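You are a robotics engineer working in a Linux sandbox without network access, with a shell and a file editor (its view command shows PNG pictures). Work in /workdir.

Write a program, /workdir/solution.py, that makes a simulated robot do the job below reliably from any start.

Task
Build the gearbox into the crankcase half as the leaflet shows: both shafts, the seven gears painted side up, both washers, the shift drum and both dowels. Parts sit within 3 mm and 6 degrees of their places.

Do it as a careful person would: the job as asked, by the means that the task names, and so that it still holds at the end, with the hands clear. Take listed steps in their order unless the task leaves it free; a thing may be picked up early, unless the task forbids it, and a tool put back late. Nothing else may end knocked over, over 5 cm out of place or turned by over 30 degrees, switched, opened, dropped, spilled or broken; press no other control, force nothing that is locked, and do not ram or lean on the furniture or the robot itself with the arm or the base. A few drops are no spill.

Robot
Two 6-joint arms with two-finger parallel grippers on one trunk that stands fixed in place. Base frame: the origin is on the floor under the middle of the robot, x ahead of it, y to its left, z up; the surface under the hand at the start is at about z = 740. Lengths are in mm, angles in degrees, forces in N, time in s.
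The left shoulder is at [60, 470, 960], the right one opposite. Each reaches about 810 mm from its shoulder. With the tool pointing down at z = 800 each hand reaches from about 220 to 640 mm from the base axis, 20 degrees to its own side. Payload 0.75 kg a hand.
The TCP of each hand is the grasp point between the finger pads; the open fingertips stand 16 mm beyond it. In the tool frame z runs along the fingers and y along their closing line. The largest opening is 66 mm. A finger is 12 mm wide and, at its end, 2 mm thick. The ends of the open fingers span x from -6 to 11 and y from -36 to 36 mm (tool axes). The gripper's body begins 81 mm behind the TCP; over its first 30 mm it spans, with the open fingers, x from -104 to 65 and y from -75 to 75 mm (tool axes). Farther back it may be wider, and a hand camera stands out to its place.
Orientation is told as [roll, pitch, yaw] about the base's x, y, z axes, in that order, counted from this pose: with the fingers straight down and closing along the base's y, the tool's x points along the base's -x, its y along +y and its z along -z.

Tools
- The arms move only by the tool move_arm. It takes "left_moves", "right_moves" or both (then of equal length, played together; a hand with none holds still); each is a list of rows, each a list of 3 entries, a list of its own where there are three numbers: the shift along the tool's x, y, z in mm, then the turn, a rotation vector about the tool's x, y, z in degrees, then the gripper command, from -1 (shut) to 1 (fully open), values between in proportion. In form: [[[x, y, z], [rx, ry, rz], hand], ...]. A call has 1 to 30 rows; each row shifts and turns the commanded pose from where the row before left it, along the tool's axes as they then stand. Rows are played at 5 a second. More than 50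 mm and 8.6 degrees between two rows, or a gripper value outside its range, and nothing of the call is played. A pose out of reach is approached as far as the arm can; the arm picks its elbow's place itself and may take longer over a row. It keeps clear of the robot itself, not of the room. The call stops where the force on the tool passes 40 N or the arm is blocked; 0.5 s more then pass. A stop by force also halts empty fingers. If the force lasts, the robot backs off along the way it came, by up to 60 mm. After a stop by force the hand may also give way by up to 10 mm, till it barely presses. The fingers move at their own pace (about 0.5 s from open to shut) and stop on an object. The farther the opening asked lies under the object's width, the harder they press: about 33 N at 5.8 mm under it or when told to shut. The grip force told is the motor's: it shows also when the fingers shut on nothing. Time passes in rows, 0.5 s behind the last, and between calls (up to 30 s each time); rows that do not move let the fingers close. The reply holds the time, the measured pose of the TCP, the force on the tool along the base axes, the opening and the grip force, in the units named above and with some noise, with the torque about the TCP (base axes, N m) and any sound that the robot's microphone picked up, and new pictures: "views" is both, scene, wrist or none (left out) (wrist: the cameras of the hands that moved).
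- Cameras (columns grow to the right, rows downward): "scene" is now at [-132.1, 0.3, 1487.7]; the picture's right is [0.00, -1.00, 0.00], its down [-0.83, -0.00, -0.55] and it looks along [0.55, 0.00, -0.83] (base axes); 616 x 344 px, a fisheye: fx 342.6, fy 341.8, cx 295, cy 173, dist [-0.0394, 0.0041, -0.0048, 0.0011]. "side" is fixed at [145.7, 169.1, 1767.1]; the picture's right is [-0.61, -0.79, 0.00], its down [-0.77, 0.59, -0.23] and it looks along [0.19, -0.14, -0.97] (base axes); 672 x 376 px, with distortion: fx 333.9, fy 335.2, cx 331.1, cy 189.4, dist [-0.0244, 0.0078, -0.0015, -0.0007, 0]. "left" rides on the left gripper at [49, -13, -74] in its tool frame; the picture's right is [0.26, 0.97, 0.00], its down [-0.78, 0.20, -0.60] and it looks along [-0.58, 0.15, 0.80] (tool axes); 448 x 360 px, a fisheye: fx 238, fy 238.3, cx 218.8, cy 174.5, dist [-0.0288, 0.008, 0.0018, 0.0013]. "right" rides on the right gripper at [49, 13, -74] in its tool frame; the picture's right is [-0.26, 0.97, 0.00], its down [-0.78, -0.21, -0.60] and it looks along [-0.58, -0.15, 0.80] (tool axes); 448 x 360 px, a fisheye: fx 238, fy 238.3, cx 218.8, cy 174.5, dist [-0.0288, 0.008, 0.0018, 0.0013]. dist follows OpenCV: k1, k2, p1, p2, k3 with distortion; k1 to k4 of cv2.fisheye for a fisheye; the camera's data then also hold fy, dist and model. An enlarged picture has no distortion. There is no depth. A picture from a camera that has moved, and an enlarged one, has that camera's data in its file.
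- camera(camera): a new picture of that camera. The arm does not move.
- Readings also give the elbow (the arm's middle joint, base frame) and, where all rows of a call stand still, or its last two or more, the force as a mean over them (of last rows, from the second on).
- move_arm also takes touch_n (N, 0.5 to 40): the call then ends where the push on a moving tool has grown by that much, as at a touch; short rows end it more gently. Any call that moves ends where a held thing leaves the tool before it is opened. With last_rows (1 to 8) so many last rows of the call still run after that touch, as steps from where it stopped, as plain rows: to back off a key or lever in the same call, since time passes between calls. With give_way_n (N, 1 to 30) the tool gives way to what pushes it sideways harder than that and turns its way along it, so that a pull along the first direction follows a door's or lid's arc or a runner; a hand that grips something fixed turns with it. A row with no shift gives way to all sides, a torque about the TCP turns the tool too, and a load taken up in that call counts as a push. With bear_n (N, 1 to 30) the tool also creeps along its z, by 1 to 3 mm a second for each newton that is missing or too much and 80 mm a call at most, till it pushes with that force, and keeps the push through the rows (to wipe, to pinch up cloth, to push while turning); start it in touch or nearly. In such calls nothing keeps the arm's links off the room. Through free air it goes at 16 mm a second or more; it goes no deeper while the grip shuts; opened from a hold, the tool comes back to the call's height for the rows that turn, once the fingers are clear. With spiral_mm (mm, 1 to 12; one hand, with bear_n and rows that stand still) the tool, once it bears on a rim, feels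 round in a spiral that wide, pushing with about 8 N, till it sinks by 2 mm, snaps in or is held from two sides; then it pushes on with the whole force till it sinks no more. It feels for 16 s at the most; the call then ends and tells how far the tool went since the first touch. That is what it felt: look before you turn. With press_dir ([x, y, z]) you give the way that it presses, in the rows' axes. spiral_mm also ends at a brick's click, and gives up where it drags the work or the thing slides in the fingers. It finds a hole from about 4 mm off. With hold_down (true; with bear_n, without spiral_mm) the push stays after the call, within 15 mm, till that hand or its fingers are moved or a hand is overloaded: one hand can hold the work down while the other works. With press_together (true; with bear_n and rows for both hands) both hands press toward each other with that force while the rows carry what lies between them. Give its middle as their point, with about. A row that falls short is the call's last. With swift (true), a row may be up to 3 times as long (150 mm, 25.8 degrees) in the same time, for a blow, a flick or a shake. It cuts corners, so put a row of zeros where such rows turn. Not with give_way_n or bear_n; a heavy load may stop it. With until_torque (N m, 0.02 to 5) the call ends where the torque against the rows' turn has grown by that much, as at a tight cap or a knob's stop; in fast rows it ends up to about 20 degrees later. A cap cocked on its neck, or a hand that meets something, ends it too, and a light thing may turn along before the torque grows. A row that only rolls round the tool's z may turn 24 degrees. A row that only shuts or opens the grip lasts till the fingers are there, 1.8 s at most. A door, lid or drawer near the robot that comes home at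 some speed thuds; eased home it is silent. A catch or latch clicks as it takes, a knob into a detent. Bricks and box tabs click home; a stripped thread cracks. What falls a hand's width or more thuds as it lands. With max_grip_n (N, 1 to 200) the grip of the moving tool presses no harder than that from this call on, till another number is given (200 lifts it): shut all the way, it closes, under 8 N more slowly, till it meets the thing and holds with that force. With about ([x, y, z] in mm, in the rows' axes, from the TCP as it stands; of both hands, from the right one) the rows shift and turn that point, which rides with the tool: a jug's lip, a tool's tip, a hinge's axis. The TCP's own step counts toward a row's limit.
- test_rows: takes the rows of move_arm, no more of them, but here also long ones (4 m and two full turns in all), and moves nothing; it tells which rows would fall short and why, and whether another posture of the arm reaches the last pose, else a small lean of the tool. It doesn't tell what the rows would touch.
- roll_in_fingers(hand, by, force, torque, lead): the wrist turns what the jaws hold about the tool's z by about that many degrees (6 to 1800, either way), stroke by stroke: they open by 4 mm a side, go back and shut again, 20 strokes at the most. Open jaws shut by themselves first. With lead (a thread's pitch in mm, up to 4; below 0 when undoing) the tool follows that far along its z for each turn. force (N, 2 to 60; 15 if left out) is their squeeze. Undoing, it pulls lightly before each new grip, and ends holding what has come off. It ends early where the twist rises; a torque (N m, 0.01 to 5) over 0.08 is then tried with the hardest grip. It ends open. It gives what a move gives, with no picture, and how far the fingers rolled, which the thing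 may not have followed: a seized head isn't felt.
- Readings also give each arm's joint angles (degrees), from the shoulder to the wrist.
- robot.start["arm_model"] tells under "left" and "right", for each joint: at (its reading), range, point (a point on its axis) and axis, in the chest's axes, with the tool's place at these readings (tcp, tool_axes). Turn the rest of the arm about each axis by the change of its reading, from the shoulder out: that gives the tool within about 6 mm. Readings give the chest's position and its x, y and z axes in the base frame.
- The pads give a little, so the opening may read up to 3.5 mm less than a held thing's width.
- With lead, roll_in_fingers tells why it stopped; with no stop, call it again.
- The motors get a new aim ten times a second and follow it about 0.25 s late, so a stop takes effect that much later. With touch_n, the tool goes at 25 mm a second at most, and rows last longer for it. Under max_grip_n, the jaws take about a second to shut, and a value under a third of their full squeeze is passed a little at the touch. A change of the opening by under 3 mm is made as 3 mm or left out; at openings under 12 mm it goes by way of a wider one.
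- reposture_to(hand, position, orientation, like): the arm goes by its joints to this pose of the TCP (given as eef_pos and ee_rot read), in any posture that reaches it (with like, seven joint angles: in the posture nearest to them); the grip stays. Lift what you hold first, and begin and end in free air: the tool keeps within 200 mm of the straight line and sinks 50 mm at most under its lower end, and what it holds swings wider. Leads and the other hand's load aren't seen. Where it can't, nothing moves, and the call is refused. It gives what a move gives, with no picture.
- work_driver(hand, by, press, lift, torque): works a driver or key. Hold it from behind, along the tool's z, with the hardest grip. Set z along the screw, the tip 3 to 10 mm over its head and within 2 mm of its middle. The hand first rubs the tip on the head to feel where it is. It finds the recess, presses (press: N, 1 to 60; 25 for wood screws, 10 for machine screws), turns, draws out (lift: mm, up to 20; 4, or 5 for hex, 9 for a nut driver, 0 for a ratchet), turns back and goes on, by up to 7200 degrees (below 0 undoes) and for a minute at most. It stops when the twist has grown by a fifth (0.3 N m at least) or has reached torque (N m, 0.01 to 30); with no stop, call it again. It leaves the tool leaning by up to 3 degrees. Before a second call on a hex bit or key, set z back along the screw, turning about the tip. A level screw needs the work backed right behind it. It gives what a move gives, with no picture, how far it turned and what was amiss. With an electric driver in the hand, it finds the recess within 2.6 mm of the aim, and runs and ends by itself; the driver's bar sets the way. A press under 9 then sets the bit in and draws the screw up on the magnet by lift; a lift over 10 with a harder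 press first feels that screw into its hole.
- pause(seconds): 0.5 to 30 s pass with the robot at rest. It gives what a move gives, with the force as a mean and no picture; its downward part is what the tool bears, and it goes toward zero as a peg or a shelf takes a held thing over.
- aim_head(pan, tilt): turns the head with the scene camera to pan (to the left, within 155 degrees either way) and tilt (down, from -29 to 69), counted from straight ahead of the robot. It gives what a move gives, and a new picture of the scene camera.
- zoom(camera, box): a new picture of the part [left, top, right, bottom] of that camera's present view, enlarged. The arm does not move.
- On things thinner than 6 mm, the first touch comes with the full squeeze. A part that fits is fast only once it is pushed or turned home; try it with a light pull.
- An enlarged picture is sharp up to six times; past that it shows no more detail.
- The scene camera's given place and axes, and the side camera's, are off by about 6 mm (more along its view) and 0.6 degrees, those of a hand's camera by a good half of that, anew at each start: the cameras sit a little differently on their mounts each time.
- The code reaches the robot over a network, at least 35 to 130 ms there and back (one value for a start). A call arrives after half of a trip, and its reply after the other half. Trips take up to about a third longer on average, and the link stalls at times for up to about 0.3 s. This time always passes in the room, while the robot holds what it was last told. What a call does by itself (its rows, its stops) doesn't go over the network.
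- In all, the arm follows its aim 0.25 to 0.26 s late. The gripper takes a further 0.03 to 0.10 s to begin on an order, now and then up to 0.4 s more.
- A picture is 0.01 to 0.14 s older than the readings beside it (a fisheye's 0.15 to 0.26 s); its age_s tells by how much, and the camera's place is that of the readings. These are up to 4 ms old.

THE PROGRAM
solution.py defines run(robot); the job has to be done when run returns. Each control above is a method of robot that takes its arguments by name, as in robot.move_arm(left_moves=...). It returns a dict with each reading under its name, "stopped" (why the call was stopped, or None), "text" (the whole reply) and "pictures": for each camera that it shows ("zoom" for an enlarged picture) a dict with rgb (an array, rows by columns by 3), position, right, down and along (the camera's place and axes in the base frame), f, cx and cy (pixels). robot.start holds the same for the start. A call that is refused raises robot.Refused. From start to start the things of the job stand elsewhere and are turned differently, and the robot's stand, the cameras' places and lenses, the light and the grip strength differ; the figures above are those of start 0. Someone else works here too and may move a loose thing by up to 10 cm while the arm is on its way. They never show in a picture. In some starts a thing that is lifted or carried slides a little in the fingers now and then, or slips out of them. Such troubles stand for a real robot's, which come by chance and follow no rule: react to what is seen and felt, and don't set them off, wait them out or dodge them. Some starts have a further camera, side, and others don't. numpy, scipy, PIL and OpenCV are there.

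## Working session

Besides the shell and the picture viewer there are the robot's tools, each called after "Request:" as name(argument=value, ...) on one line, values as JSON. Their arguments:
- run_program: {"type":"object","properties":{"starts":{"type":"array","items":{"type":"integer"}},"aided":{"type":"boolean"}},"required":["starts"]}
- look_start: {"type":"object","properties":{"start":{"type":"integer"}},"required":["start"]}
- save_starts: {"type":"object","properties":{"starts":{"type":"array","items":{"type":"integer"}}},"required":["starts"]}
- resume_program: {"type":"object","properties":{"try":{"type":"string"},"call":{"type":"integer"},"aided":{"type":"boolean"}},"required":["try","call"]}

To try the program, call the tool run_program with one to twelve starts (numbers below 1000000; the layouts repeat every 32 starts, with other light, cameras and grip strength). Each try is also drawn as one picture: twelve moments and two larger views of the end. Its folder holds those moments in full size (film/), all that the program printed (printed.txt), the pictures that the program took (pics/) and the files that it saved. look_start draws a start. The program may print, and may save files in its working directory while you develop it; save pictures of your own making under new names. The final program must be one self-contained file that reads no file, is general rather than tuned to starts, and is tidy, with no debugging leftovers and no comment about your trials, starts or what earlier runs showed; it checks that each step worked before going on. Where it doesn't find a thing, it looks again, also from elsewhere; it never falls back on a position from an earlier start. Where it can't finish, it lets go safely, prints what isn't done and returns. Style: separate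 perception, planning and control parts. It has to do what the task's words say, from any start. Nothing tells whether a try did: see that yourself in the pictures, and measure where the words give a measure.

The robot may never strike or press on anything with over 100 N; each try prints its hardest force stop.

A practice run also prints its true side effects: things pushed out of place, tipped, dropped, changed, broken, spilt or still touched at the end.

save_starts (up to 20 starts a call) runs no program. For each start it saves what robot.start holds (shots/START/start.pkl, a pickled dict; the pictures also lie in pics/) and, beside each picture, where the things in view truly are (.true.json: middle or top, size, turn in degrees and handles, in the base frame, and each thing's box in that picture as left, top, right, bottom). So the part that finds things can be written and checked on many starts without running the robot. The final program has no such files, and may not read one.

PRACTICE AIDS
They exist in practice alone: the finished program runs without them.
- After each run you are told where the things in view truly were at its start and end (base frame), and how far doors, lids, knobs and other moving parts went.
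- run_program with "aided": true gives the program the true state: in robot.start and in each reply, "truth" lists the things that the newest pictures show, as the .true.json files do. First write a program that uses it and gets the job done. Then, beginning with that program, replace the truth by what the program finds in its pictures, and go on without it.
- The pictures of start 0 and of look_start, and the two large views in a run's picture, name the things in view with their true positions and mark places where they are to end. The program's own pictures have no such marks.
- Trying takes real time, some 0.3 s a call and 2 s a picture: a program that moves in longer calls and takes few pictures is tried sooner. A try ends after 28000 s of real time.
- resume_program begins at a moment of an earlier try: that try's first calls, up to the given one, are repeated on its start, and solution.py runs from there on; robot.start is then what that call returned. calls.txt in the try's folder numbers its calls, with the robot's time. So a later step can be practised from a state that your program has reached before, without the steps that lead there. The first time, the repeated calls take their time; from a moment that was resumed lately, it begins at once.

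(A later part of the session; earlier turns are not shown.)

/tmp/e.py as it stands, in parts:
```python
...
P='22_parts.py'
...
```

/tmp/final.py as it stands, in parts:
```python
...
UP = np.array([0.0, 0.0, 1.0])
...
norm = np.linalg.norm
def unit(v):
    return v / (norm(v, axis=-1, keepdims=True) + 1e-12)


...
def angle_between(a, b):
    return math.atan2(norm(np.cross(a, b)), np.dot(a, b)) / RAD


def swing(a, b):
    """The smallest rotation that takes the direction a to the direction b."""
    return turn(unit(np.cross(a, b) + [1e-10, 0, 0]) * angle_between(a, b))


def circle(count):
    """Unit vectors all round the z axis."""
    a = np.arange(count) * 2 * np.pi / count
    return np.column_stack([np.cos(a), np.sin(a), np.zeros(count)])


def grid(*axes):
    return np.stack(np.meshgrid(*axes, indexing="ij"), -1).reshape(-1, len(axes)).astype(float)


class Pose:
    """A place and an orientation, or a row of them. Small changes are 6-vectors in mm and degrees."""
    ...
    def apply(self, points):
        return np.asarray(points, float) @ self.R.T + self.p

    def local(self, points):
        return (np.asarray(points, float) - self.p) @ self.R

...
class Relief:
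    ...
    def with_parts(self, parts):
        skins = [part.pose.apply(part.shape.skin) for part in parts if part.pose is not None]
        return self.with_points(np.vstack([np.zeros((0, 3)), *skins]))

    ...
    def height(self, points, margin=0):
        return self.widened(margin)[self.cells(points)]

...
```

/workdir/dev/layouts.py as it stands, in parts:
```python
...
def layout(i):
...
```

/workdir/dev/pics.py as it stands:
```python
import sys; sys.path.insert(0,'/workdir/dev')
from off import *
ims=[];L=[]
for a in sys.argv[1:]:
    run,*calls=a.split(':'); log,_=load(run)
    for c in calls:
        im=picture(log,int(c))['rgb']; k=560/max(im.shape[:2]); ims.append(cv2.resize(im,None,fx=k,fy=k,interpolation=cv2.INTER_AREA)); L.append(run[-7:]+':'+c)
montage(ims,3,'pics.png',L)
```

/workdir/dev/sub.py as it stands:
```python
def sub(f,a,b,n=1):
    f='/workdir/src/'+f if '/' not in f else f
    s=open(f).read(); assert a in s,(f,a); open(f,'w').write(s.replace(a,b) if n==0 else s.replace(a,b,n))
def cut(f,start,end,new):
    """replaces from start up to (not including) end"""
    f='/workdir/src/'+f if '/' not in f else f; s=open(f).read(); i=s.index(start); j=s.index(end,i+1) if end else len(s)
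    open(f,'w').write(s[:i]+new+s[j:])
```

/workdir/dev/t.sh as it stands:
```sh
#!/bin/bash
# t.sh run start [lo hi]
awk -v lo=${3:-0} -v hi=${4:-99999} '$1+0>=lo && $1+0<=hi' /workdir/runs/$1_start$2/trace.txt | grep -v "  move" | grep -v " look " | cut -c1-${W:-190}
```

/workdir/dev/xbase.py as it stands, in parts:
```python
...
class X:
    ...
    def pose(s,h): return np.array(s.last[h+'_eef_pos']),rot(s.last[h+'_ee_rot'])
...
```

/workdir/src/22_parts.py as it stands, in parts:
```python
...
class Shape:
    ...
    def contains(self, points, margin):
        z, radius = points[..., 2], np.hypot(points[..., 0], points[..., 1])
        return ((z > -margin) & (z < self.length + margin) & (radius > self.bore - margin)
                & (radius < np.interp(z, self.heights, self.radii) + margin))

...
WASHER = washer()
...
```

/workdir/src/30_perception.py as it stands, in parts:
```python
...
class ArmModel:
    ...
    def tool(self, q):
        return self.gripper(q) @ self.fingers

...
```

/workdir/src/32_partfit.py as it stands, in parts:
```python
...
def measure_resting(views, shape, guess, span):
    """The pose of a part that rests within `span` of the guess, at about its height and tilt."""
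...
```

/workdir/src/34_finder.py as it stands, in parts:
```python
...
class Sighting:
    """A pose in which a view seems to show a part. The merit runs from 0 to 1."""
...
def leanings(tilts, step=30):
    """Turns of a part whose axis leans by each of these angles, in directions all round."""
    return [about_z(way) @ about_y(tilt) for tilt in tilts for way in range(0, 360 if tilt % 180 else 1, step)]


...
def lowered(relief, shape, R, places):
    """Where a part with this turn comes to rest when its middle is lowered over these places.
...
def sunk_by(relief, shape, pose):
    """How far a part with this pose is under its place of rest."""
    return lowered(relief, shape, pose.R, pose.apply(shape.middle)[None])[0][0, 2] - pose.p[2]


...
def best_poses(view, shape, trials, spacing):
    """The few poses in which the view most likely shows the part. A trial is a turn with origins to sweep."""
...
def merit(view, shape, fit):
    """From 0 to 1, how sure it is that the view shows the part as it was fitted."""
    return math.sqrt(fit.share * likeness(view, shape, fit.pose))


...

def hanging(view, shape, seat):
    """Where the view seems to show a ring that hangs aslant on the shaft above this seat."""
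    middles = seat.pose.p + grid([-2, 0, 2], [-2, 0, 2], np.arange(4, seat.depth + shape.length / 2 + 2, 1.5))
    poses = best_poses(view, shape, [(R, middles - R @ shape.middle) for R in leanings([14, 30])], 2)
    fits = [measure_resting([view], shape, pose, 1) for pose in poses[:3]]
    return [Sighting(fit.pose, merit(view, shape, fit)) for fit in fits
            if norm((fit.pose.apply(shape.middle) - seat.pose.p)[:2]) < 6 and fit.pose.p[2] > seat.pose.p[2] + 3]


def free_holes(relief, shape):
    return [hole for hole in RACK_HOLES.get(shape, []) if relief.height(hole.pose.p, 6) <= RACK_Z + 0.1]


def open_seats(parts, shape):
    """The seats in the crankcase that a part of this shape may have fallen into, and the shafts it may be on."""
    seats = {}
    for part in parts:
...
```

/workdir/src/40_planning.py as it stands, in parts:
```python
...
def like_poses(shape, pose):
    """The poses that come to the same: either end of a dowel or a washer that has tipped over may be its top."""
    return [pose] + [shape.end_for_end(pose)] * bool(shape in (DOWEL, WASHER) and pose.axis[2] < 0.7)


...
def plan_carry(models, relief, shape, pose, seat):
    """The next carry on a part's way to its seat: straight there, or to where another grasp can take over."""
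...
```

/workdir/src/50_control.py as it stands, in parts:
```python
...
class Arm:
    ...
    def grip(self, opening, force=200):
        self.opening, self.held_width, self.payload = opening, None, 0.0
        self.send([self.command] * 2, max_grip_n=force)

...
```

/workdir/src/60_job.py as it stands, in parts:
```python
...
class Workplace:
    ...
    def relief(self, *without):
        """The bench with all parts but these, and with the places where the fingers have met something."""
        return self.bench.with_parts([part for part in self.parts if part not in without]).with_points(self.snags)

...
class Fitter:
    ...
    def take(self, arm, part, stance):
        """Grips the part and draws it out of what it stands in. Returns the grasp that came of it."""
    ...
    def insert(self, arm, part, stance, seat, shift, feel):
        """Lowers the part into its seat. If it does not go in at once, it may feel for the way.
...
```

```bash
cd /workdir && W=175 dev/t.sh 032 106 700 980 | grep -v "sighting\|look \| over mouth" | head -70; cat dev/drop3.py
```

```text
 706 DROP 6 [-27.88  -4.9  908.  ]
 711 inspected main shaft's washer [  0.    0.  866.1] 0.17 [  1.04   1.03 885.18] [-0.15 -0.49  0.86]
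 711 comb [-63.   -20.   779.53] 488 225
 717 inspected main shaft's washer [-28.7   -2.26 790.26] 0.59 [-29.27  -2.19 789.76] [-0.68 -0.16  0.71]
 717 comb [ 37.61   8.07 787.32] 163 114
 723 inspected main shaft's washer [ 68.98 -31.41 793.65] 0.0 [ 68.98 -31.41 793.65] [-1.   -0.04 -0.06]
 726 inspected main shaft's washer [ 67.57   0.48 793.66] 0.22 [ 69.5   -2.17 806.47] [0.8 0.  0.6]
 726 comb [ 12.87 -41.96 783.96] 72 46
 732 inspected main shaft's washer [ -30.52 -109.29  793.71] 0.17 [ -38.33 -111.69  796.7 ] [-0.06  0.97  0.22]
 732 comb [ 26.35 -24.57 781.89] 60 46
 735 plan main shaft's washer right 6.8 1.4 lean 32 14 1 0.0 
 738 measure main shaft's washer 38 85 37 86 0.46 [-25.72  -1.46 783.95] [-0.45  0.06  0.89] moved [ 2.86  0.57 -5.11]
 741 measure main shaft's washer 68 83 79 87 0.89 [-26.24  -1.33 781.71] [-0.09 -0.01  1.  ] moved [-0.52  0.13 -2.23]
 743 TROUBLE main shaft's washer it cannot be taken as planned
 743 TROUBLE main shaft's washer there is no way to take it
 746 inspected main shaft's washer [  0.    0.  866.1] 0.19 [  1.03 -16.3  855.55] [ 0.4  -0.92  0.  ]
 746 comb [-63.   -20.   779.53] 493 225
 752 inspected main shaft's washer [-28.8   -2.8  790.58] 0.58 [-29.78  -1.96 788.58] [-0.81 -0.27  0.53]
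 755 inspected main shaft's washer [-64.94 -42.83 793.62] 0.21 [-61.54 -38.98 793.65] [ 0.98 -0.02 -0.18]
 755 comb [ 41.12   3.75 787.81] 201 136
 758 comb [ -0.75 -46.5  787.33] 63 40
 764 inspected main shaft's washer [-26.53  -4.86 791.56] 0.11 [-27.49  -4.62 792.42] [-0.25 -0.01  0.97]
 764 comb [  1.41 -26.18 790.76] 50 34
 774 comb [101.49 -51.73 754.71] 266 98
 779 comb [ 84.81  86.56 759.12] 144 64
 783 comb [ -56.02 -306.28  752.  ] 88 43
 786 comb [ 110.08 -258.46  752.  ] 50 13
 789 plan main shaft's washer right 15.3 0.4 lean 38 20 1 0.0 ('via', array([-152.,    5.,  740.]))
 792 measure main shaft's washer 28 87 29 86 0.37 [-34.25  -1.24 787.14] [-0.46  0.19  0.87] moved [-5.28  0.45 -0.92]
 794 TROUBLE main shaft's washer it is not where it was seen
 794 comb [-73.  -10.  776.5] 488 225
 800 inspected main shaft's washer [-29.24  -3.37 792.15] 0.5 [-29.08  -1.64 789.07] [-0.06  0.01  1.  ]
 800 comb [ 30.48 -11.52 788.49] 116 92
 803 comb [ 18.43 -23.81 785.69] 63 42
 810 inspected main shaft's washer [-26.15  -3.85 794.4 ] 0.4 [-29.29  -2.67 789.41] [-0.06  0.05  1.  ]
 810 comb [ 18.43 -23.81 785.69] 53 42
 825 inspected main shaft's washer [ 165.14 -162.63  750.23] 0.41 [ 173.97 -149.99  753.  ] [ 0.92 -0.07  0.39]
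 825 comb [101.49 -51.73 754.71] 266 98
 828 comb [ -56.02 -306.28  752.  ] 124 43
 834 inspected main shaft's washer [ -27.12 -260.84  753.27] 0.0 [ -27.12 -260.84  753.27] [0.01 0.95 0.32]
 834 comb [ 123.54 -225.38  752.  ] 84 26
 837 comb [ -21.89 -125.    761.5 ] 56 18
 840 comb [-133.   -260.    752.74] 2588 225
 843 comb [-133.    -30.    759.37] 2171 225
 846 comb [ 57.   210.   753.01] 1634 225
 852 comb [  67.   -160.    765.32] 1092 225
 858 comb [-153.98  212.07  752.  ] 714 193
 861 comb [ 96.94  -7.14 768.82] 463 154
 865 comb [ 179.95 -269.1   752.  ] 302 78
 869 comb [-198.   -123.75  752.  ] 212 48
 875 inspected main shaft's washer [ -68.67 -108.1   810.17] 0.18 [-74.72 -89.41 815.63] [-0.98 -0.12 -0.14]
 875 plan main shaft's washer right 4.0 0.7 lean 29 26 1 0.0 ('via', array([-119.,    5.,  740.]))
 878 measure main shaft's washer 86 86 54 85 0.89 [-26.8   -1.27 780.07] [-0.09  0.02  1.  ] moved [ 2.22  0.38 -8.01]
 880 TROUBLE main shaft's washer it cannot be taken as planned
 880 TROUBLE main shaft's washer there is no way to take it
 884 inspected main shaft's washer [  0.    0.  866.1] 0.25 [ -0.4    0.09 886.9 ] [-0.23 -0.4   0.89]
 884 comb [-63.   -20.   779.53] 492 225
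 890 inspected main shaft's washer [-28.86  -2.15 790.43] 0.33 [-28.36  -2.48 788.89] [-0.06  0.04  1.  ]
 893 inspected main shaft's washer [-65.31 -58.36 793.61] 0.1 [-69.08 -70.08 793.74] [ 1.   -0.01 -0.07]
 896 inspected main shaft's washer [-64.14  12.   793.61] 0.0 [-64.14  12.   793.61] [-0.98  0.02 -0.21]
 896 comb [ 27.    16.09 789.52] 176 133
 902 inspected main shaft's washer [ 21.09 -82.17 793.74] 0.16 [ 19.45 -75.07 793.3 ] [ 0.95 -0.    0.32]
 902 comb [ 26.8  -18.57 782.08] 62 49
 905 comb [  6.76 -43.57 785.19] 51 42
 911 inspected main shaft's washer [-26.5   -5.59 793.67] 0.28 [-28.9   -3.7  789.85] [-0.06  0.08  1.  ]
 923 inspected main shaft's washer [ 165.87 -156.39  750.21] 0.2 [ 172.82 -145.99  751.92] [ 0.77 -0.31  0.56]
 923 comb [101.49 -51.73 754.71] 266 98
 926 comb [ -56.02 -306.28  752.  ] 136 43
 929 comb [ 68.79 116.79 764.21] 84 28
 935 comb [  -6.75 -125.42  760.71] 57 24
# practice only: builds up to the washers, then lets a washer fall over the case again and again
def _let_fall(arm):
    arm.opening = arm.held_width + 4.5; arm.held_width, arm.payload = None, 0.0
    arm.send([arm.command] * 3)
_seen = []
_truth0 = Recorder._truth
def _truth(s, r):
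    _truth0(s, r)
    for t in r.get('truth') or []:
        if t['name'] == KEY[0]: _seen.append((len(s.log) - 1, t))
Recorder._truth = _truth
KEY = ['thrust washer']
def main(robot):
    place = Workplace(robot); rng = np.random.default_rng(int(abs(robot.start['left_eef_pos'][0]) * 1000))
    T = {t['name']: np.array(t['centre']) for t in robot.start['truth']}
    O = T['main shaft'] * [1, 1, 0] + [-85.0, 188.8, 0] if 'main shaft' in T else T['countershaft'] * [1, 1, 0] + [-35, 238.8, 0]
    place.set_up(); fitter = Fitter(place)
    for part in place.parts[:11]:
        if not fitter.install(part): print('stopped at', part.name); return
    washers = place.parts[9:11]
    for trial in range(TRIALS):
        able = [w for w in washers if w.fitted]
        if not able or _time.time() - REC.t0 > 1900: break
        part = able[int(rng.integers(len(able)))]; part.fitted = False
        relief = place.relief(part)
        takes = ranked(pick_stance(m, relief, part.pose, g) for m, g in product(fitter.models, grasps(WASHER, (0, 7, -7, 14, -14))) if g.grip.ledge == 0 and not g.grip.offset)
        arm = place.arms[takes[0].model.hand]
        try:
            place.use(arm); grasp = fitter.take(arm, part, takes[0])
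            d = rng.uniform(0, 5) if rng.random() < 0.15 else rng.uniform(5, 105)
            way = unit(np.array([-150, rng.uniform(-300, 30) if rng.random() < 0.8 else rng.uniform(30, 250), 0]))
            at = part.seat.pose.p * [1, 1, 0] + way * d + UP * max(824, 908 - 2 * max(0, d - 45))
            place.travel(arm, arm.model.joints(arm.tool.shifted(at - (arm.tool @ grasp.held).p)), part, grasp.held)
            _let_fall(arm)
        except Trouble as trouble:
            trace('TROUBLE unfitting', trouble); at = None
        part.last_seen, part.pose = arm.tool.apply(PINCH), None
        first = len(REC.log); trace('DROP', trial, at); fitter.withdraw(arm)
        done = all([fitter.install(w) for w in washers if w is part or (not w.fitted and w.last_seen is not None)])
        others = [w.seat.pose.p for w in washers if w is not part]
        lay = [((np.array(t['centre']) - O).round(0).tolist(), t['tilt']) for k, t in _seen if k >= first and norm(np.array(t['centre']) - O - others[0]) > 5]
        end = [((np.array(t['centre']) - O).round(0).tolist(), t['tilt']) for k, t in _seen if k == _seen[-1][0]]
        line = f'RESULT {trial} {done} calls {first}+{len(REC.log) - first} from {at if at is None else at.round(0)} lay {lay[:1]} end {end}'
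        trace(line); print(line)
        if not done:
            for w in washers:
                if not w.fitted: w.last_seen = w.pose = None
    place.use(None)
TRIALS = 9
```

```bash
cd /workdir && python3 dev/pics.py 032_start219:493:499 && echo ok
```

```text
Traceback (most recent call last):
  File "/workdir/dev/pics.py", line 7, in <module>
    im=picture(log,int(c))['rgb']; k=560/max(im.shape[:2]); ims.append(cv2.resize(im,None,fx=k,fy=k,interpolation=cv2.INTER_AREA)); L.append(run[-7:]+':'+c)
       ~~~~~~~^^^^^^^^^^^^
  File "/workdir/dev/off.py", line 20, in picture
    def picture(log,i): return list(log[i][2]['pictures'].values())[0]
                               ~~~~~~~~~~~~~~~~~~~~~~~~~~~~~~~~~~~~^^^
IndexError: list index out of range
```

View /workdir/view/pics.png

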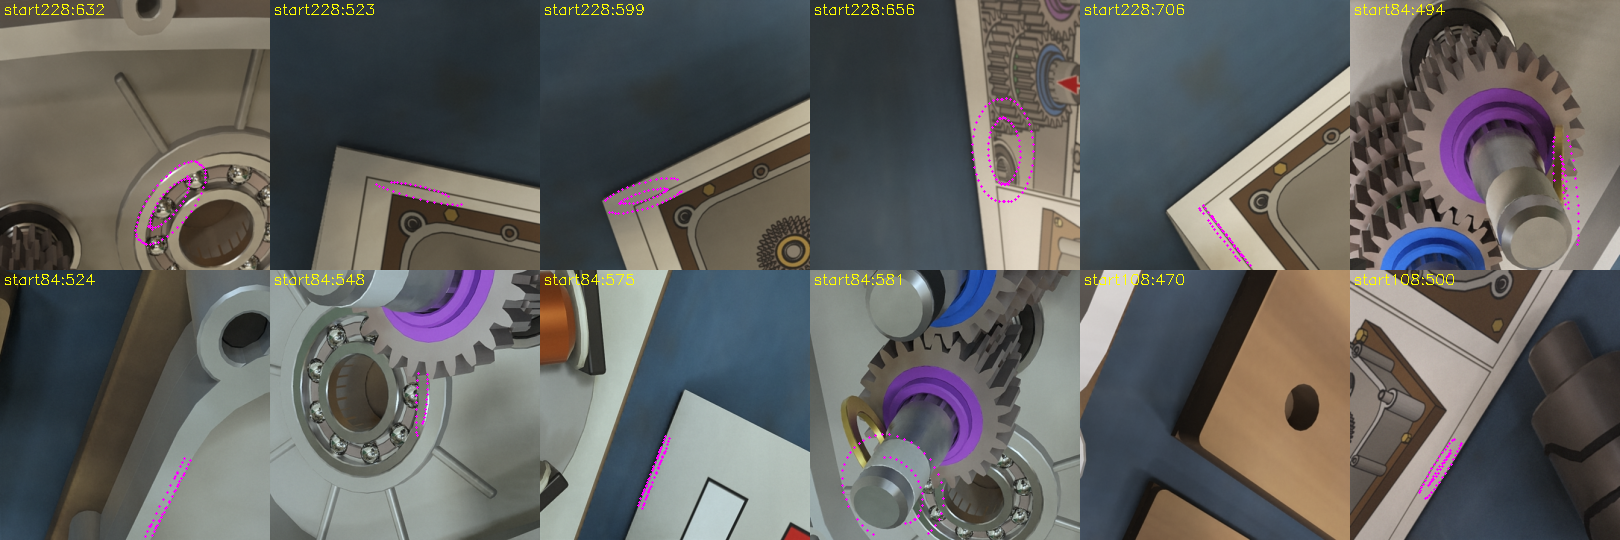

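```bash
cd /workdir && cat dev/pics.py && grep -n "camera\|zoom" runs/032_start219/calls.txt | sed -n 1,400p | awk -F: '$1>=488 && $1<=512' | cut -c1-120; python3 dev/pics.py 032_start219:494:496:497:498:502:504 
```

```text
import sys; sys.path.insert(0,'/workdir/dev')
from off import *
ims=[];L=[]
for a in sys.argv[1:]:
    run,*calls=a.split(':'); log,_=load(run)
    for c in calls:
        im=picture(log,int(c))['rgb']; k=560/max(im.shape[:2]); ims.append(cv2.resize(im,None,fx=k,fy=k,interpolation=cv2.INTER_AREA)); L.append(run[-7:]+':'+c)
montage(ims,3,'pics.png',L)
493:493 797.5 s camera
494:494 797.7 s zoom
496:496 805.9 s camera
497:497 806.2 s zoom
501:501 811.8 s camera
502:502 812.0 s zoom
504:504 817.2 s camera
505:505 817.4 s zoom
507:507 839.7 s camera
508:508 839.9 s zoom
511:511 860.5 s camera
512:512 860.6 s zoomTraceback (most recent call last):
  File "/workdir/dev/pics.py", line 7, in <module>
    im=picture(log,int(c))['rgb']; k=560/max(im.shape[:2]); ims.append(cv2.resize(im,None,fx=k,fy=k,interpolation=cv2.INTER_AREA)); L.append(run[-7:]+':'+c)
       ~~~~~~~^^^^^^^^^^^^
  File "/workdir/dev/off.py", line 20, in picture
    def picture(log,i): return list(log[i][2]['pictures'].values())[0]
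                               ~~~~~~~~~~~~~~~~~~~~~~~~~~~~~~~~~~~~^^^
IndexError: list index out of range
```

```bash
cd /workdir && python3 dev/pics.py 032_start219:494:497:502 032_start106:717:741:878
```

```text
(no output)
```

View /workdir/view/pics.png

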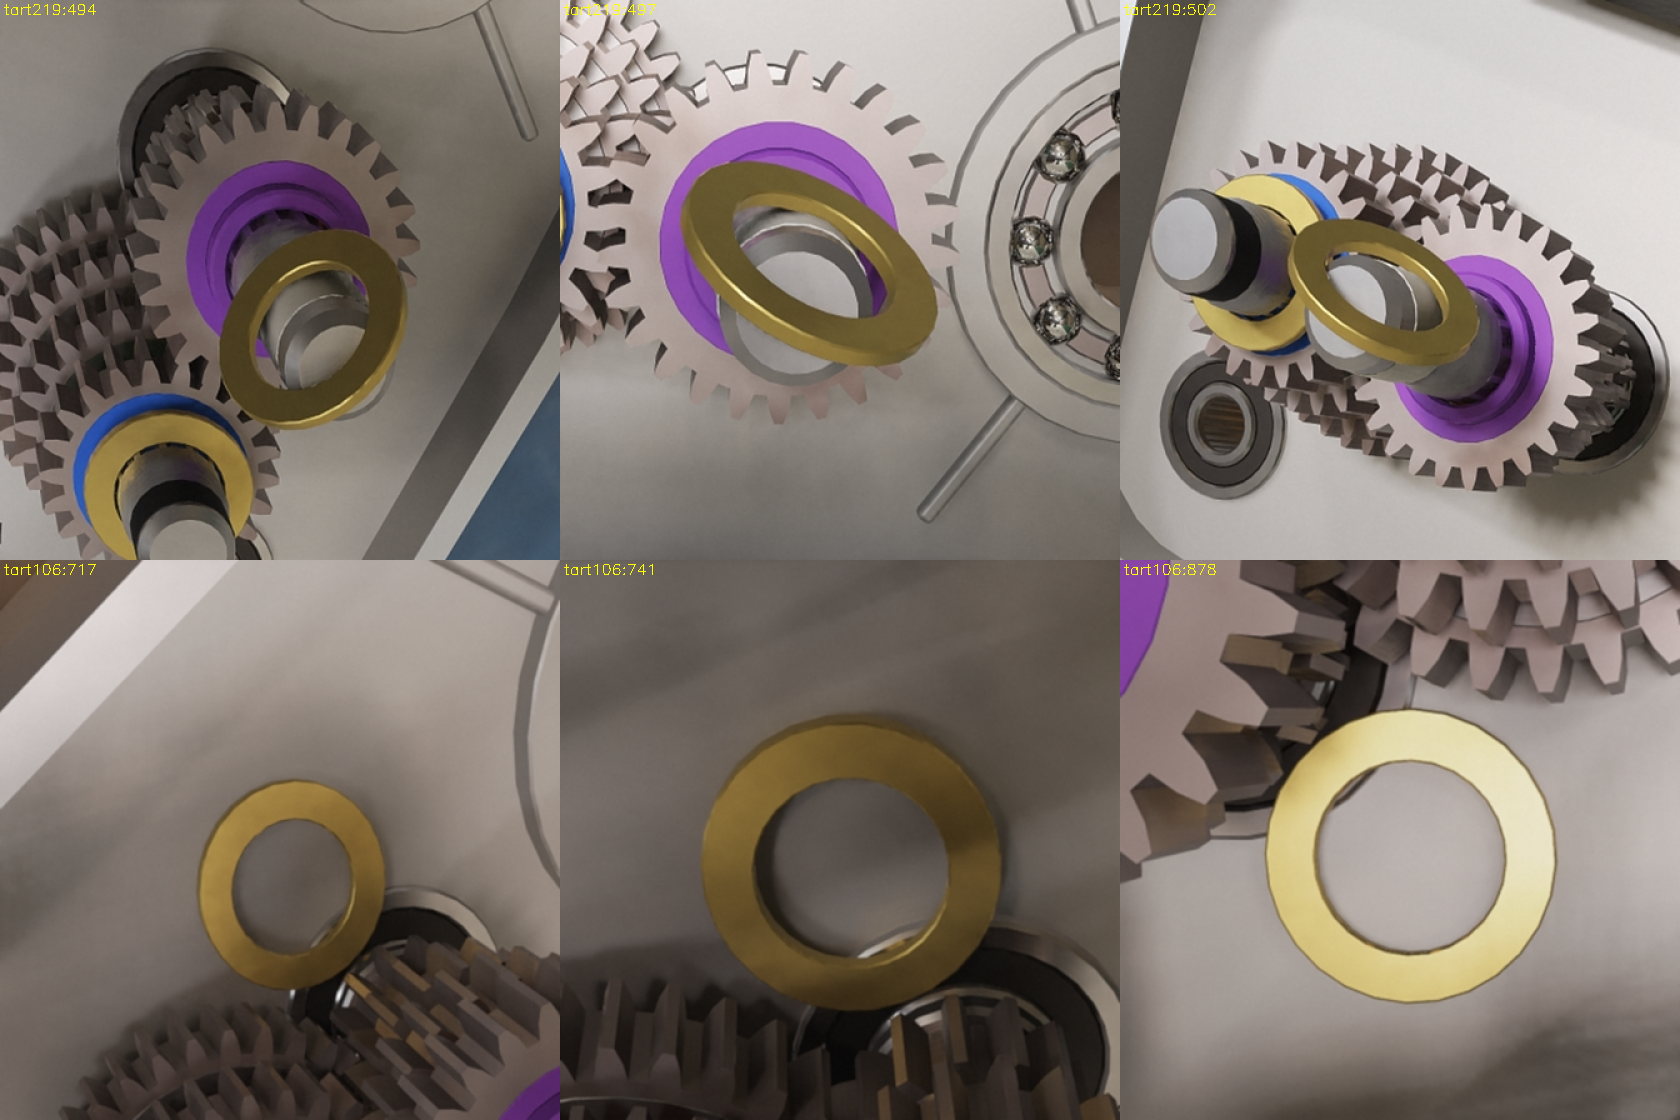

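```bash
cd /workdir && cat src/24_bench.py src/32_partfit.py; cat dev/w5.py dev/w7.py
```

```text
FURNITURE = [  # x from, x to, y from, y to, top
    (-85, 86, -128, 143, BOARD_Z),  # the board under the crankcase
    (-43, 113, -257, -161, RACK_Z),  # the shafts' rack
    (-91, -59, -257, -161, 750.4),  # the dowels' rack
    (-158, -110, -186.6, -181, 747), (-158, -110, -236.6, -231, 747)]  # the washers' rails
WIRING = [
    (-24, 205, -900, -300, 753), (10, 195, -900, -328, 790),  # the wiring board and what is on it
    (-175, -70, -900, -352, 753), (-70, -35, -900, -368, 753),  # its leads
    (222, 420, -900, -352, 1000)]  # its card
SHAFT_HOLES = [Seat(Pose((85.0, -188.8, 744)), RACK_Z), Seat(Pose((35.0, -238.8, 744)), RACK_Z)]
RACK_HOLES = {MAIN_SHAFT: SHAFT_HOLES, COUNTERSHAFT: SHAFT_HOLES, DRUM: [Seat(Pose((-15.1, -188.8, 746)), RACK_Z)]}
MAT = (-213, 240, -400, 298)  # the part of it that is searched
CASE_FLOOR_Z = 780.0
LEAFLET_WIDTH, LEAFLET_DEPTH = 420.0, 195.0
LEAFLET_SLOPE = np.array([134.0, 0.0, 265.0])  # from the sheet's foot to its top
PLATFORM = (-400, 182, -720, 720, 835)  # the robot's own, in the base frame


class Relief:
    """The height of everything over the bench, on a grid."""
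    STEP = 1.25
    CORNER = np.array([-480.0, -900.0])
    CELLS = (760, 1280)
    MARGINS = (0, 1.5, 3, 6, 10, 18)

    def __init__(self, heights=None):
        self.heights = np.full(self.CELLS, MAT_Z, np.float32) if heights is None else heights
        self.grown = {0: self.heights}

    @classmethod
    def of_surroundings(cls, base, leaflet):
        """What has to be left alone. base is the robot's base frame, and leaflet the middle of the sheet's foot."""
        relief = cls()
        for *sides, top in WIRING:
            relief.fill(rectangle(*sides), top)
        relief.fill(base.apply(rectangle(*PLATFORM[:4])), PLATFORM[4])
        for x in np.arange(-2, LEAFLET_DEPTH, 3) if leaflet else []:
            top = MAT_Z + LEAFLET_SLOPE[2] * min(1, (x + 7) / LEAFLET_SLOPE[0])
            relief.fill(leaflet.apply(rectangle(x, x + 4, -LEAFLET_WIDTH / 2 - 3, LEAFLET_WIDTH / 2 + 3)), top)
        return relief

    def with_crankcase(self):
        relief = Relief(self.heights.copy())
        for *sides, top in FURNITURE:
            relief.fill(rectangle(*sides), top)
        rim = np.column_stack([RIM, np.zeros(len(RIM))])
        outward = np.cross(UP, unit(np.roll(rim, -1, 0) - np.roll(rim, 1, 0)))
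        relief.fill(rim + outward * RIM_WIDTH, RIM_Z)
        relief.fill(rim, CASE_FLOOR_Z)
        for centres, radius, top in [(LUGS, 6.3, RIM_Z), (DOWEL_BOSSES, 10, RIM_Z), ([BIG_BEARING], 32, 785)]:
            for centre in centres:
                relief.fill(circle(24) * radius + (*centre, 0), top)
        return relief

    def fill(self, corners, top):
        cells = (corners[:, :2] - self.CORNER) / self.STEP
        cv2.fillPoly(self.heights, [np.round(cells[:, ::-1] * 16).astype(np.int32)], float(top), shift=4)
        self.grown = {0: self.heights}

    def cells(self, points):
        index = np.round((points[..., :2] - self.CORNER) / self.STEP).astype(int)
        return tuple(np.clip(index[..., k], 0, self.CELLS[k] - 1) for k in (0, 1))

    def with_points(self, points):
        heights = self.heights.copy()
        np.maximum.at(heights, self.cells(points), points[:, 2])
        return Relief(heights)

    def with_parts(self, parts):
        skins = [part.pose.apply(part.shape.skin) for part in parts if part.pose is not None]
        return self.with_points(np.vstack([np.zeros((0, 3)), *skins]))

    def widened(self, margin):
        """The greatest height within the margin of each cell; the least if the margin is below 0."""
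        if margin not in self.grown:
            disc = cv2.getStructuringElement(cv2.MORPH_ELLIPSE, (2 * round(abs(margin) / self.STEP) + 1,) * 2)
            self.grown[margin] = (cv2.dilate if margin > 0 else cv2.erode)(self.heights, disc)
        return self.grown[margin]

    def height(self, points, margin=0):
        return self.widened(margin)[self.cells(points)]

    def clearance(self, points, wariness):
        """The widest margin that all these points keep; -1 if one of them touches.

        wariness is the share of the margin that each point has to keep downwards as well."""
        kept, cells = -1, self.cells(points)
        for margin in self.MARGINS:
            if (points[:, 2] - wariness * margin < self.widened(margin)[cells] - 0.3).any():
                break
            kept = margin
        return kept

    def hides(self, points, eye):
        march = points[:, None] + unit(eye - points)[:, None] * np.arange(4.0, 100.0, 3.0)[:, None]
        return (march[..., 2] < self.height(march) - 2).any(1)


def rectangle(x_from, x_to, y_from, y_to):
    return np.array([(x_from, y_from, 0), (x_to, y_from, 0), (x_to, y_to, 0), (x_from, y_to, 0)], float)


RESTING_GROUND = Relief().with_crankcase()


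def visible_edges(shape, view, pose):
    edges = shape.edges(pose.local(view.pose.p), view.scale(pose.p)).placed(pose)
    return edges[view.sees(edges.points)]


def part_prior(pose, pivot, axes, shifts, tilts):
    """Information about a part's pose: spreads along and about these axes, round a pivot."""
    lever = pivot - pose.p
    carry = np.eye(6)
    carry[:3, 3:] = np.cross(np.eye(3), lever).T * RAD
    own = np.kron(np.eye(2), axes.T) @ carry
    spin = np.concatenate([np.zeros(3), pose.axis])
    return own.T @ stiffness(*shifts, *tilts) @ own + np.outer(spin, spin) * 4


def fit_part(views, shape, guess, prior, reaches=(4, 3, 2, 1.5, 1.5)):
    return align(views, lambda view, pose: visible_edges(shape, view, pose), guess, prior, reaches)


def likely_poses(view, shape, poses, spacing, count):
    """Those of these poses, which must differ little as seen from the camera, that look best."""
    places, turns = np.array([pose.p for pose in poses]), np.array([pose.R for pose in poses])
    centre = poses[norm(places - places.mean(0), axis=1).argmin()]
    edges = shape.edges(centre.local(view.pose.p), view.scale(centre.p))
    normal = view.normals(edges.placed(centre))[1]
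    points = edges.points @ turns.transpose(0, 2, 1) + places[:, None]
    blur = float(np.clip(round(view.scale(centre.p) * spacing * 0.7), 1, 9))
    seen = view.sees(centre.apply(edges.points))
    scores = (view.agreement(view.project(points), normal, edges.contrast, blur) * seen).sum(1)
    ends = np.hstack([places, places + turns[:, :, 2] * shape.length])
    return [poses[k] for k in distinct_best(scores, ends, 3 * spacing, count)]


def lies(shape, pose):
    """Whether the part is on its side. A washer is too thin to have one."""
    return abs(pose.axis[2]) < (0.3 if shape.slender else 0.1) and shape is not WASHER


def measure_resting(views, shape, guess, span):
    """The pose of a part that rests within `span` of the guess, at about its height and tilt."""
    level, on_mat = abs(guess.axis[2]) > 0.999, guess.apply(shape.hull)[:, 2].min() < MAT_Z + 2
    tilt = 0.3 if level and on_mat else 1.5 if level or shape.length > 50 else 4
    lift = 0.5 if level and on_mat else 1.0 if level or on_mat else 2.5
    if lies(shape, guess):
        tilt, lift = (0.1, 0.05) if on_mat else (0.5, 0.2)
    spacing = max(0.7, span / 16)
    shifts = np.arange(-round(span / spacing), round(span / spacing) + 1) * spacing
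    poses = [guess.shifted(shift) for shift in grid(shifts, shifts, [0])]
    fits = []
    for pose in likely_poses(views[0], shape, poses, spacing, 3):
        prior = part_prior(pose, pose.apply(shape.middle), np.eye(3), (5, 5, lift), (tilt, tilt, 5))
        fits.append(fit_part(views, shape, pose, prior))
    return max(fits, key=lambda fit: fit.share)


def measure_seated(views, shape, seat):
    """The pose of a part in or on this seat. It may have stuck on its way down."""
    fits = []
    poses = [seat.pose.raised(height) for height in np.arange(-2, seat.depth + 3)]
    for pose in [seat.pose] + likely_poses(views[0], shape, poses, 1.0, 2):
        prior = part_prior(pose, pose.p, np.eye(3), (0.7, 0.7, 2), (1, 1, 5))
        fits.append(fit_part(views, shape, pose, prior))
    return max(fits, key=lambda fit: fit.share + 0.1 * (fit is fits[0]))


def slid_poses(view, shape, tool, guess, slack, swings=(0,)):
    """The likely poses of a held part that may have slid by the slack and turned by one of the swings."""
    steps, grip = np.linspace(-1, 1, 11), Pose(tool.apply(PINCH), tool.R)
    lever = max(shape.length / 2, shape.radius)
    changes = grid(steps * slack, [0], steps * slack, steps[::2] * min(slack / lever / RAD, 6))
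    held, likely = grip.inverse() @ guess, [guess]
    for swung in swings:
        poses = [grip @ Pose(change[:3], about_y(swung + change[3])) @ held for change in changes]
        likely += likely_poses(view, shape, poses, slack / 5, 3 if swung == 0 else 1)
    return likely


def measure_held(view, shape, tool, guess, starts):
    """The pose of a part between the fingers, fitted from these starts. The nearer the guess, the likelier."""
    def worth(fit):
        moved = norm(fit.pose.apply(shape.hull) - guess.apply(shape.hull), axis=1).max()
        return fit.evidence - min(8, (moved / 2) ** 2) - angle_between(fit.pose.axis, guess.axis) / 4

    priors = [part_prior(pose, tool.apply(PINCH), tool.R, (2, 0.8, 2), (0.5, 3, 0.5)) for pose in starts]
    return max((fit_part([view], shape, pose, prior) for pose, prior in zip(starts, priors)), key=worth)

exec(open('/workdir/dev/layouts.py').read())
from multiprocessing import Pool
def one(a):
    i,k,tilt,seed=a; rng=np.random.default_rng(seed)
    O,bench,parts,models=layout(i)
    for p in parts[:k]: p.pose=p.seat.pose; p.fitted=True
    part=parts[k]; relief=bench.with_parts([p for p in parts if p is not part]); R=about_y(tilt)
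    while True:
        m=np.array([rng.uniform(-66,70),rng.uniform(-110,125),0.]); pose=Pose(lowered(relief,part.shape,R,m[None])[0][0],R)
        if relief.height(pose.apply(part.shape.hull)).max()<786 and relief.height(m)>775: break
    t1=time.time(); c=plan_carry(models,relief,part.shape,pose,part.seat)
    return part.name,tilt,m[:2].round(),c and (round(c.cost,1),c.take.grasp.grip.width,c.seat is part.seat),time.time()-t1
K=eval(sys.argv[1]); N=int(sys.argv[2])
with Pool(2) as P:
    for k,tilt in K:
        R=P.map(one,[(s%12,k,tilt,s) for s in range(N)])
        print(R[0][0],tilt,'none',[tuple(r[2]) for r in R if not r[3]],'costs',np.percentile([r[3][0] for r in R if r[3]],[25,50,75,100]),'widths',dict(zip(*np.unique([r[3][1] for r in R if r[3]],return_counts=True))),'t',round(np.mean([r[4] for r in R]),1),flush=True)
# re-runs the washer search on the close looks of earlier tries
import sys; sys.path.insert(0,'/workdir/dev')
from off import *
import time
exec(source('src/[0-4]*.py')); trace=lambda *a:None
from multiprocessing import Pool
def one(a):
    run,call=a; log,notes=load(run); out=[]
    n=[n for n in notes if n[1]=='fit' and n[0]==call][0]
    parts=gearbox()
    for p in parts[:9]: p.pose,p.fitted=p.seat.pose,True
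    p=picture(log,call); v=View(dict(p,rgb=p['rgb']),Pose(n[3],n[4]),n[7].get('balance',1.0),[RESTING_GROUND,*parts]); mid=Pose(n[5],n[6]).apply(WASHER.middle)
    t=time.time(); S=search([v],parts,WASHER,lambda pl:norm(pl[...,:2]-mid[:2],axis=-1)<15,True)
    im=p['rgb'].copy(); k=270/max(im.shape[:2]); im=cv2.resize(im,None,fx=k,fy=k,interpolation=cv2.INTER_AREA)
    if S:
        for x,y in v.project(visible_edges(WASHER,v,S[0].pose).points): cv2.circle(im,(int(x*k),int(y*k)),1,(255,0,255),-1)
    return f'{run[4:]}:{call} {time.time()-t:.1f}s '+' | '.join(f'{s.merit:.2f} {s.pose.apply(WASHER.middle)} {s.pose.axis}' for s in S[:2]),im
A=[]
for spec in sys.argv[1:]:
    run,*calls=spec.split(':')
    if not calls: calls=[l.split()[0] for l in open(f'runs/{run}/trace.txt') if re.search('inspected.*washer',l)][:8]
    A+=[(run,int(c)) for c in calls]
with Pool(2) as P: R=P.map(one,A,1)
for t,_ in R: print(t)
montage([i for _,i in R][:30],6,'pics.png',[t.split()[0] for t,_ in R])
```

```bash
cd /workdir && cp -r src src_old11 && python3 - <<'E'
import sys; sys.path.insert(0,'dev')
from sub import *
f='src/34_finder.py'
sub(f,'''    """How far a part with this pose is under its place of rest."""
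    return lowered(relief, shape, pose.R, pose.apply(shape.middle)[None])[0][0, 2] - pose.p[2]
''','''    """How far a part with this pose is under its place of rest. What stands well above that overhangs it."""
    hull = pose.apply(shape.hull)
    depths = relief.height(hull, -2) - hull[:, 2]
    return depths[depths < max(10, np.median(depths) + 10)].max()
''')
cut(f,'def hanging(','def free_holes','''def hanging(view, shape, seat):
    """Where the view seems to show a ring that hangs aslant on the shaft above this seat, or from its tip."""
    def clash(pose):
        bore = seat.carrier.pose.local(pose.apply(circle(24) * shape.bore + shape.middle))
        return seat.carrier.shape.contains(bore, -1).mean()

    middles = seat.pose.p + grid([-2, 0, 2], [-2, 0, 2], np.arange(4, seat.depth + shape.length / 2 + 2, 1.5))
    fits = []
    for tilts in ([14, 30], [48, 64]):
        trials = [(R, middles + R[:, 2] * [3, 3, 0] - R @ shape.middle) for R in leanings(tilts)]
        fits += [measure_resting([view], shape, pose, 1) for pose in best_poses(view, shape, trials, 2)[:3]]
    return [Sighting(fit.pose, merit(view, shape, fit) - 0.5 * clash(fit.pose)) for fit in fits
            if norm((fit.pose.apply(shape.middle) - seat.pose.p)[:2]) < 8 and fit.pose.p[2] > seat.pose.p[2] + 3]


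''')
E
sed -n '/^def hanging/,/^def open_seats/p' src/34_finder.py; OMP_NUM_THREADS=1 python3 dev/w7.py 032_start219:494:502 032_start106:717:752:764:800:810:890:911; grep -n "RESULT" runs/032_start219/trace.txt | tail -5 | cut -c1-250
```

```text
def hanging(view, shape, seat):
    """Where the view seems to show a ring that hangs aslant on the shaft above this seat, or from its tip."""
    def clash(pose):
        bore = seat.carrier.pose.local(pose.apply(circle(24) * shape.bore + shape.middle))
        return seat.carrier.shape.contains(bore, -1).mean()

    middles = seat.pose.p + grid([-2, 0, 2], [-2, 0, 2], np.arange(4, seat.depth + shape.length / 2 + 2, 1.5))
    fits = []
    for tilts in ([14, 30], [48, 64]):
        trials = [(R, middles + R[:, 2] * [3, 3, 0] - R @ shape.middle) for R in leanings(tilts)]
        fits += [measure_resting([view], shape, pose, 1) for pose in best_poses(view, shape, trials, 2)[:3]]
    return [Sighting(fit.pose, merit(view, shape, fit) - 0.5 * clash(fit.pose)) for fit in fits
            if norm((fit.pose.apply(shape.middle) - seat.pose.p)[:2]) < 8 and fit.pose.p[2] > seat.pose.p[2] + 3]


def free_holes(relief, shape):
    return [hole for hole in RACK_HOLES.get(shape, []) if relief.height(hole.pose.p, 6) <= RACK_Z + 0.1]


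def open_seats(parts, shape):
start219:494 2.6s 0.80 [ -4.     1.64 879.03] [-0.86  0.3   0.41] | -0.01 [  9.86   6.36 892.5 ] [-0.62  0.23  0.75]
start219:502 2.7s 0.25 [ -2.49  -3.51 885.01] [-0.52 -0.75  0.41] | 0.15 [-15.2   -0.08 863.73] [ 0.65 -0.68  0.33]
start106:717 1.5s 0.68 [-24.83  -1.24 781.4 ] [-0.03  0.01  1.  ]
start106:752 1.1s 0.72 [-25.8   -0.75 782.27] [-0.09  0.    1.  ]
start106:764 1.7s 0.48 [-26.71   0.17 782.65] [-0.12 -0.02  0.99] | -0.03 [-27.81  -5.67 850.44] [-0.07  0.92  0.4 ]
start106:800 1.6s 0.78 [-25.78  -1.06 782.35] [-0.1  0.   1. ]
start106:810 1.4s 0.68 [-26.04   0.09 781.3 ] [ 0.01 -0.02  1.  ]
start106:890 1.5s 0.74 [-25.74  -0.82 782.33] [-0.1  0.   1. ]
start106:911 1.5s 0.75 [-26.6   -0.44 782.29] [-0.08  0.05  1.  ] | 0.03 [-28.83 -10.28 841.26] [-0.08 -0.17  0.98]
873: 786 RESULT 0 False calls 490+297 from [ -3.   0. 908.] lay [([-4.0, 1.0, 878.0], 66)] end [([0.0, -39.0, 846.0], 0), ([-4.0, 1.0, 878.0], 66)]
```

```bash
cd /workdir && cat > dev/w8.py <<'E'
exec(open('/workdir/dev/layouts.py').read())
from multiprocessing import Pool
CASES=[((-26,-1,782.3),(-0.1,0,1)),((-4,1.6,879),(-0.86,0.3,0.41)),((-28,7,781),(0,0,1)),((-25,-69,781),(0,0,1)),((0,30,781),(0,0,1)),((28,0,781),(0,0,1))]
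def one(a):
    i,c=a
    O,bench,parts,models=layout(i)
    for p in parts[:9]: p.pose=p.seat.pose; p.fitted=True
    part=parts[9]; relief=bench.with_parts([p for p in parts if p is not part]); m,ax=CASES[c]; R=swing(UP,unit(np.array(ax,float)))
    pose=Pose(np.array(m)-R@WASHER.middle,R)
    t1=time.time(); c=min((plan_carry(models,relief,part.shape,p,part.seat) for p in like_poses(WASHER,pose)),key=cost_of)
    return c and (round(c.cost,1),c.take.grasp.grip.width,c.take.grasp.grip.ledge,round(angle_between(c.take.tool.axis,-UP)),c.seat is part.seat)
with Pool(2) as P:
    for c in range(len(CASES)): print(CASES[c],P.map(one,[(s,c) for s in range(6)]),flush=True)
E
OMP_NUM_THREADS=1 python3 dev/w8.py; cat dev/layouts.py | head -30
```

```text
((-26, -1, 782.3), (-0.1, 0, 1)) [None, None, None, None, None, None]
((-4, 1.6, 879), (-0.86, 0.3, 0.41)) [(np.float64(6.4), 27.3, -4, 40, True), (np.float64(6.4), 27.3, -4, 40, True), (np.float64(6.4), 27.3, -4, 40, True), (np.float64(6.4), 27.3, -4, 34, True), (np.float64(6.4), 27.3, -4, 40, True), (np.float64(6.4), 27.3, -4, 40, True)]
((-28, 7, 781), (0, 0, 1)) [(np.float64(12.8), 27.3, 0, 14, True), (np.float64(12.8), 27.3, 0, 14, True), (np.float64(12.7), 27.3, 0, 14, True), (np.float64(12.7), 27.3, 0, 14, True), (np.float64(12.8), 27.3, 0, 14, True), (np.float64(12.7), 27.3, 0, 14, True)]
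((-25, -69, 781), (0, 0, 1)) [(np.float64(4.2), 27.3, 0, 7, True), (np.float64(4.2), 27.3, 0, 7, True), (np.float64(6.2), 27.3, 0, 7, True), (np.float64(4.3), 27.3, 0, 7, True), (np.float64(4.2), 27.3, 0, 7, True), (np.float64(6.2), 27.3, 0, 7, True)]
((0, 30, 781), (0, 0, 1)) [(np.float64(12.8), 27.3, 0, 14, True), (np.float64(23.3), 27.3, 0, 20, True), (np.float64(12.7), 27.3, 0, 14, True), (np.float64(12.7), 27.3, 0, 14, True), (np.float64(23.3), 27.3, 0, 20, True), (np.float64(12.7), 27.3, 0, 14, True)]
((28, 0, 781), (0, 0, 1)) [None, None, None, (np.float64(45.2), 6.0, 0, 26, False), None, None]
exec(open('/workdir/dev/fd.py').read())
def layout(i):
    T={}
    for f in glob.glob(f'/workdir/shots/{i}/pics/*.true.json'):
        for t in json.load(open(f))['things']: T[(t['name'],tuple(t['centre']))]=t
    if os.path.isdir(f'/workdir/runs/015_start{i}'):
        T={(t['name'],tuple(t['centre'])):t for t in [n for n in load(f'/workdir/runs/015_start{i}')[1] if n[1]=='truth'][0][2]}
    T=list(T.values()); N={t['name']:np.array(t['centre']) for t in T}
    O=N['main shaft']*[1,1,0]+[-85,188.8,0] if 'main shaft' in N else N['countershaft']*[1,1,0]+[-35,238.8,0]
    base=Pose(-O); bench=Relief.of_surroundings(base,Pose(*pickle.load(open('/workdir/dev/leaf.pkl','rb'))[i])).with_crankcase()
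    parts=gearbox(); left=list(T)
    for part in parts:
        key={'gear':part.name.replace(' gear',' marked gear'),'washer':'thrust washer','dowel':'case dowel'}.get(part.name.split()[-1],part.name)
        c=[t for t in left if t['name']==key]
        if not c: continue
        t=max(c,key=lambda t:t['centre'][1]); left.remove(t); m=np.array(t['centre'])-O
        if t['tilt']<3: part.pose=Pose([*m[:2],t['foot_top_z'][0]])
        else:
            opts=[R for R in leanings([t['tilt']],10) if lowered(bench,part.shape,R,m[None])[1][0]]
            R=min(opts,key=lambda R:abs(lowered(bench,part.shape,R,m[None])[0][0,2]+R[2]@part.shape.middle-m[2])) if opts else about_y(t['tilt'])
            if part.shape is DRUM: R={4:about_z(-90),12:about_z(-7),25:about_z(200),14:about_z(90)}[i]@about_y(t['tilt'])
            part.pose=Pose(m-R@part.shape.middle,R)
    models=[ArmModel(h,base,Pose([49,-13*SIDES[h],-74])) for h in SIDES]
    return O,bench,parts,models
```

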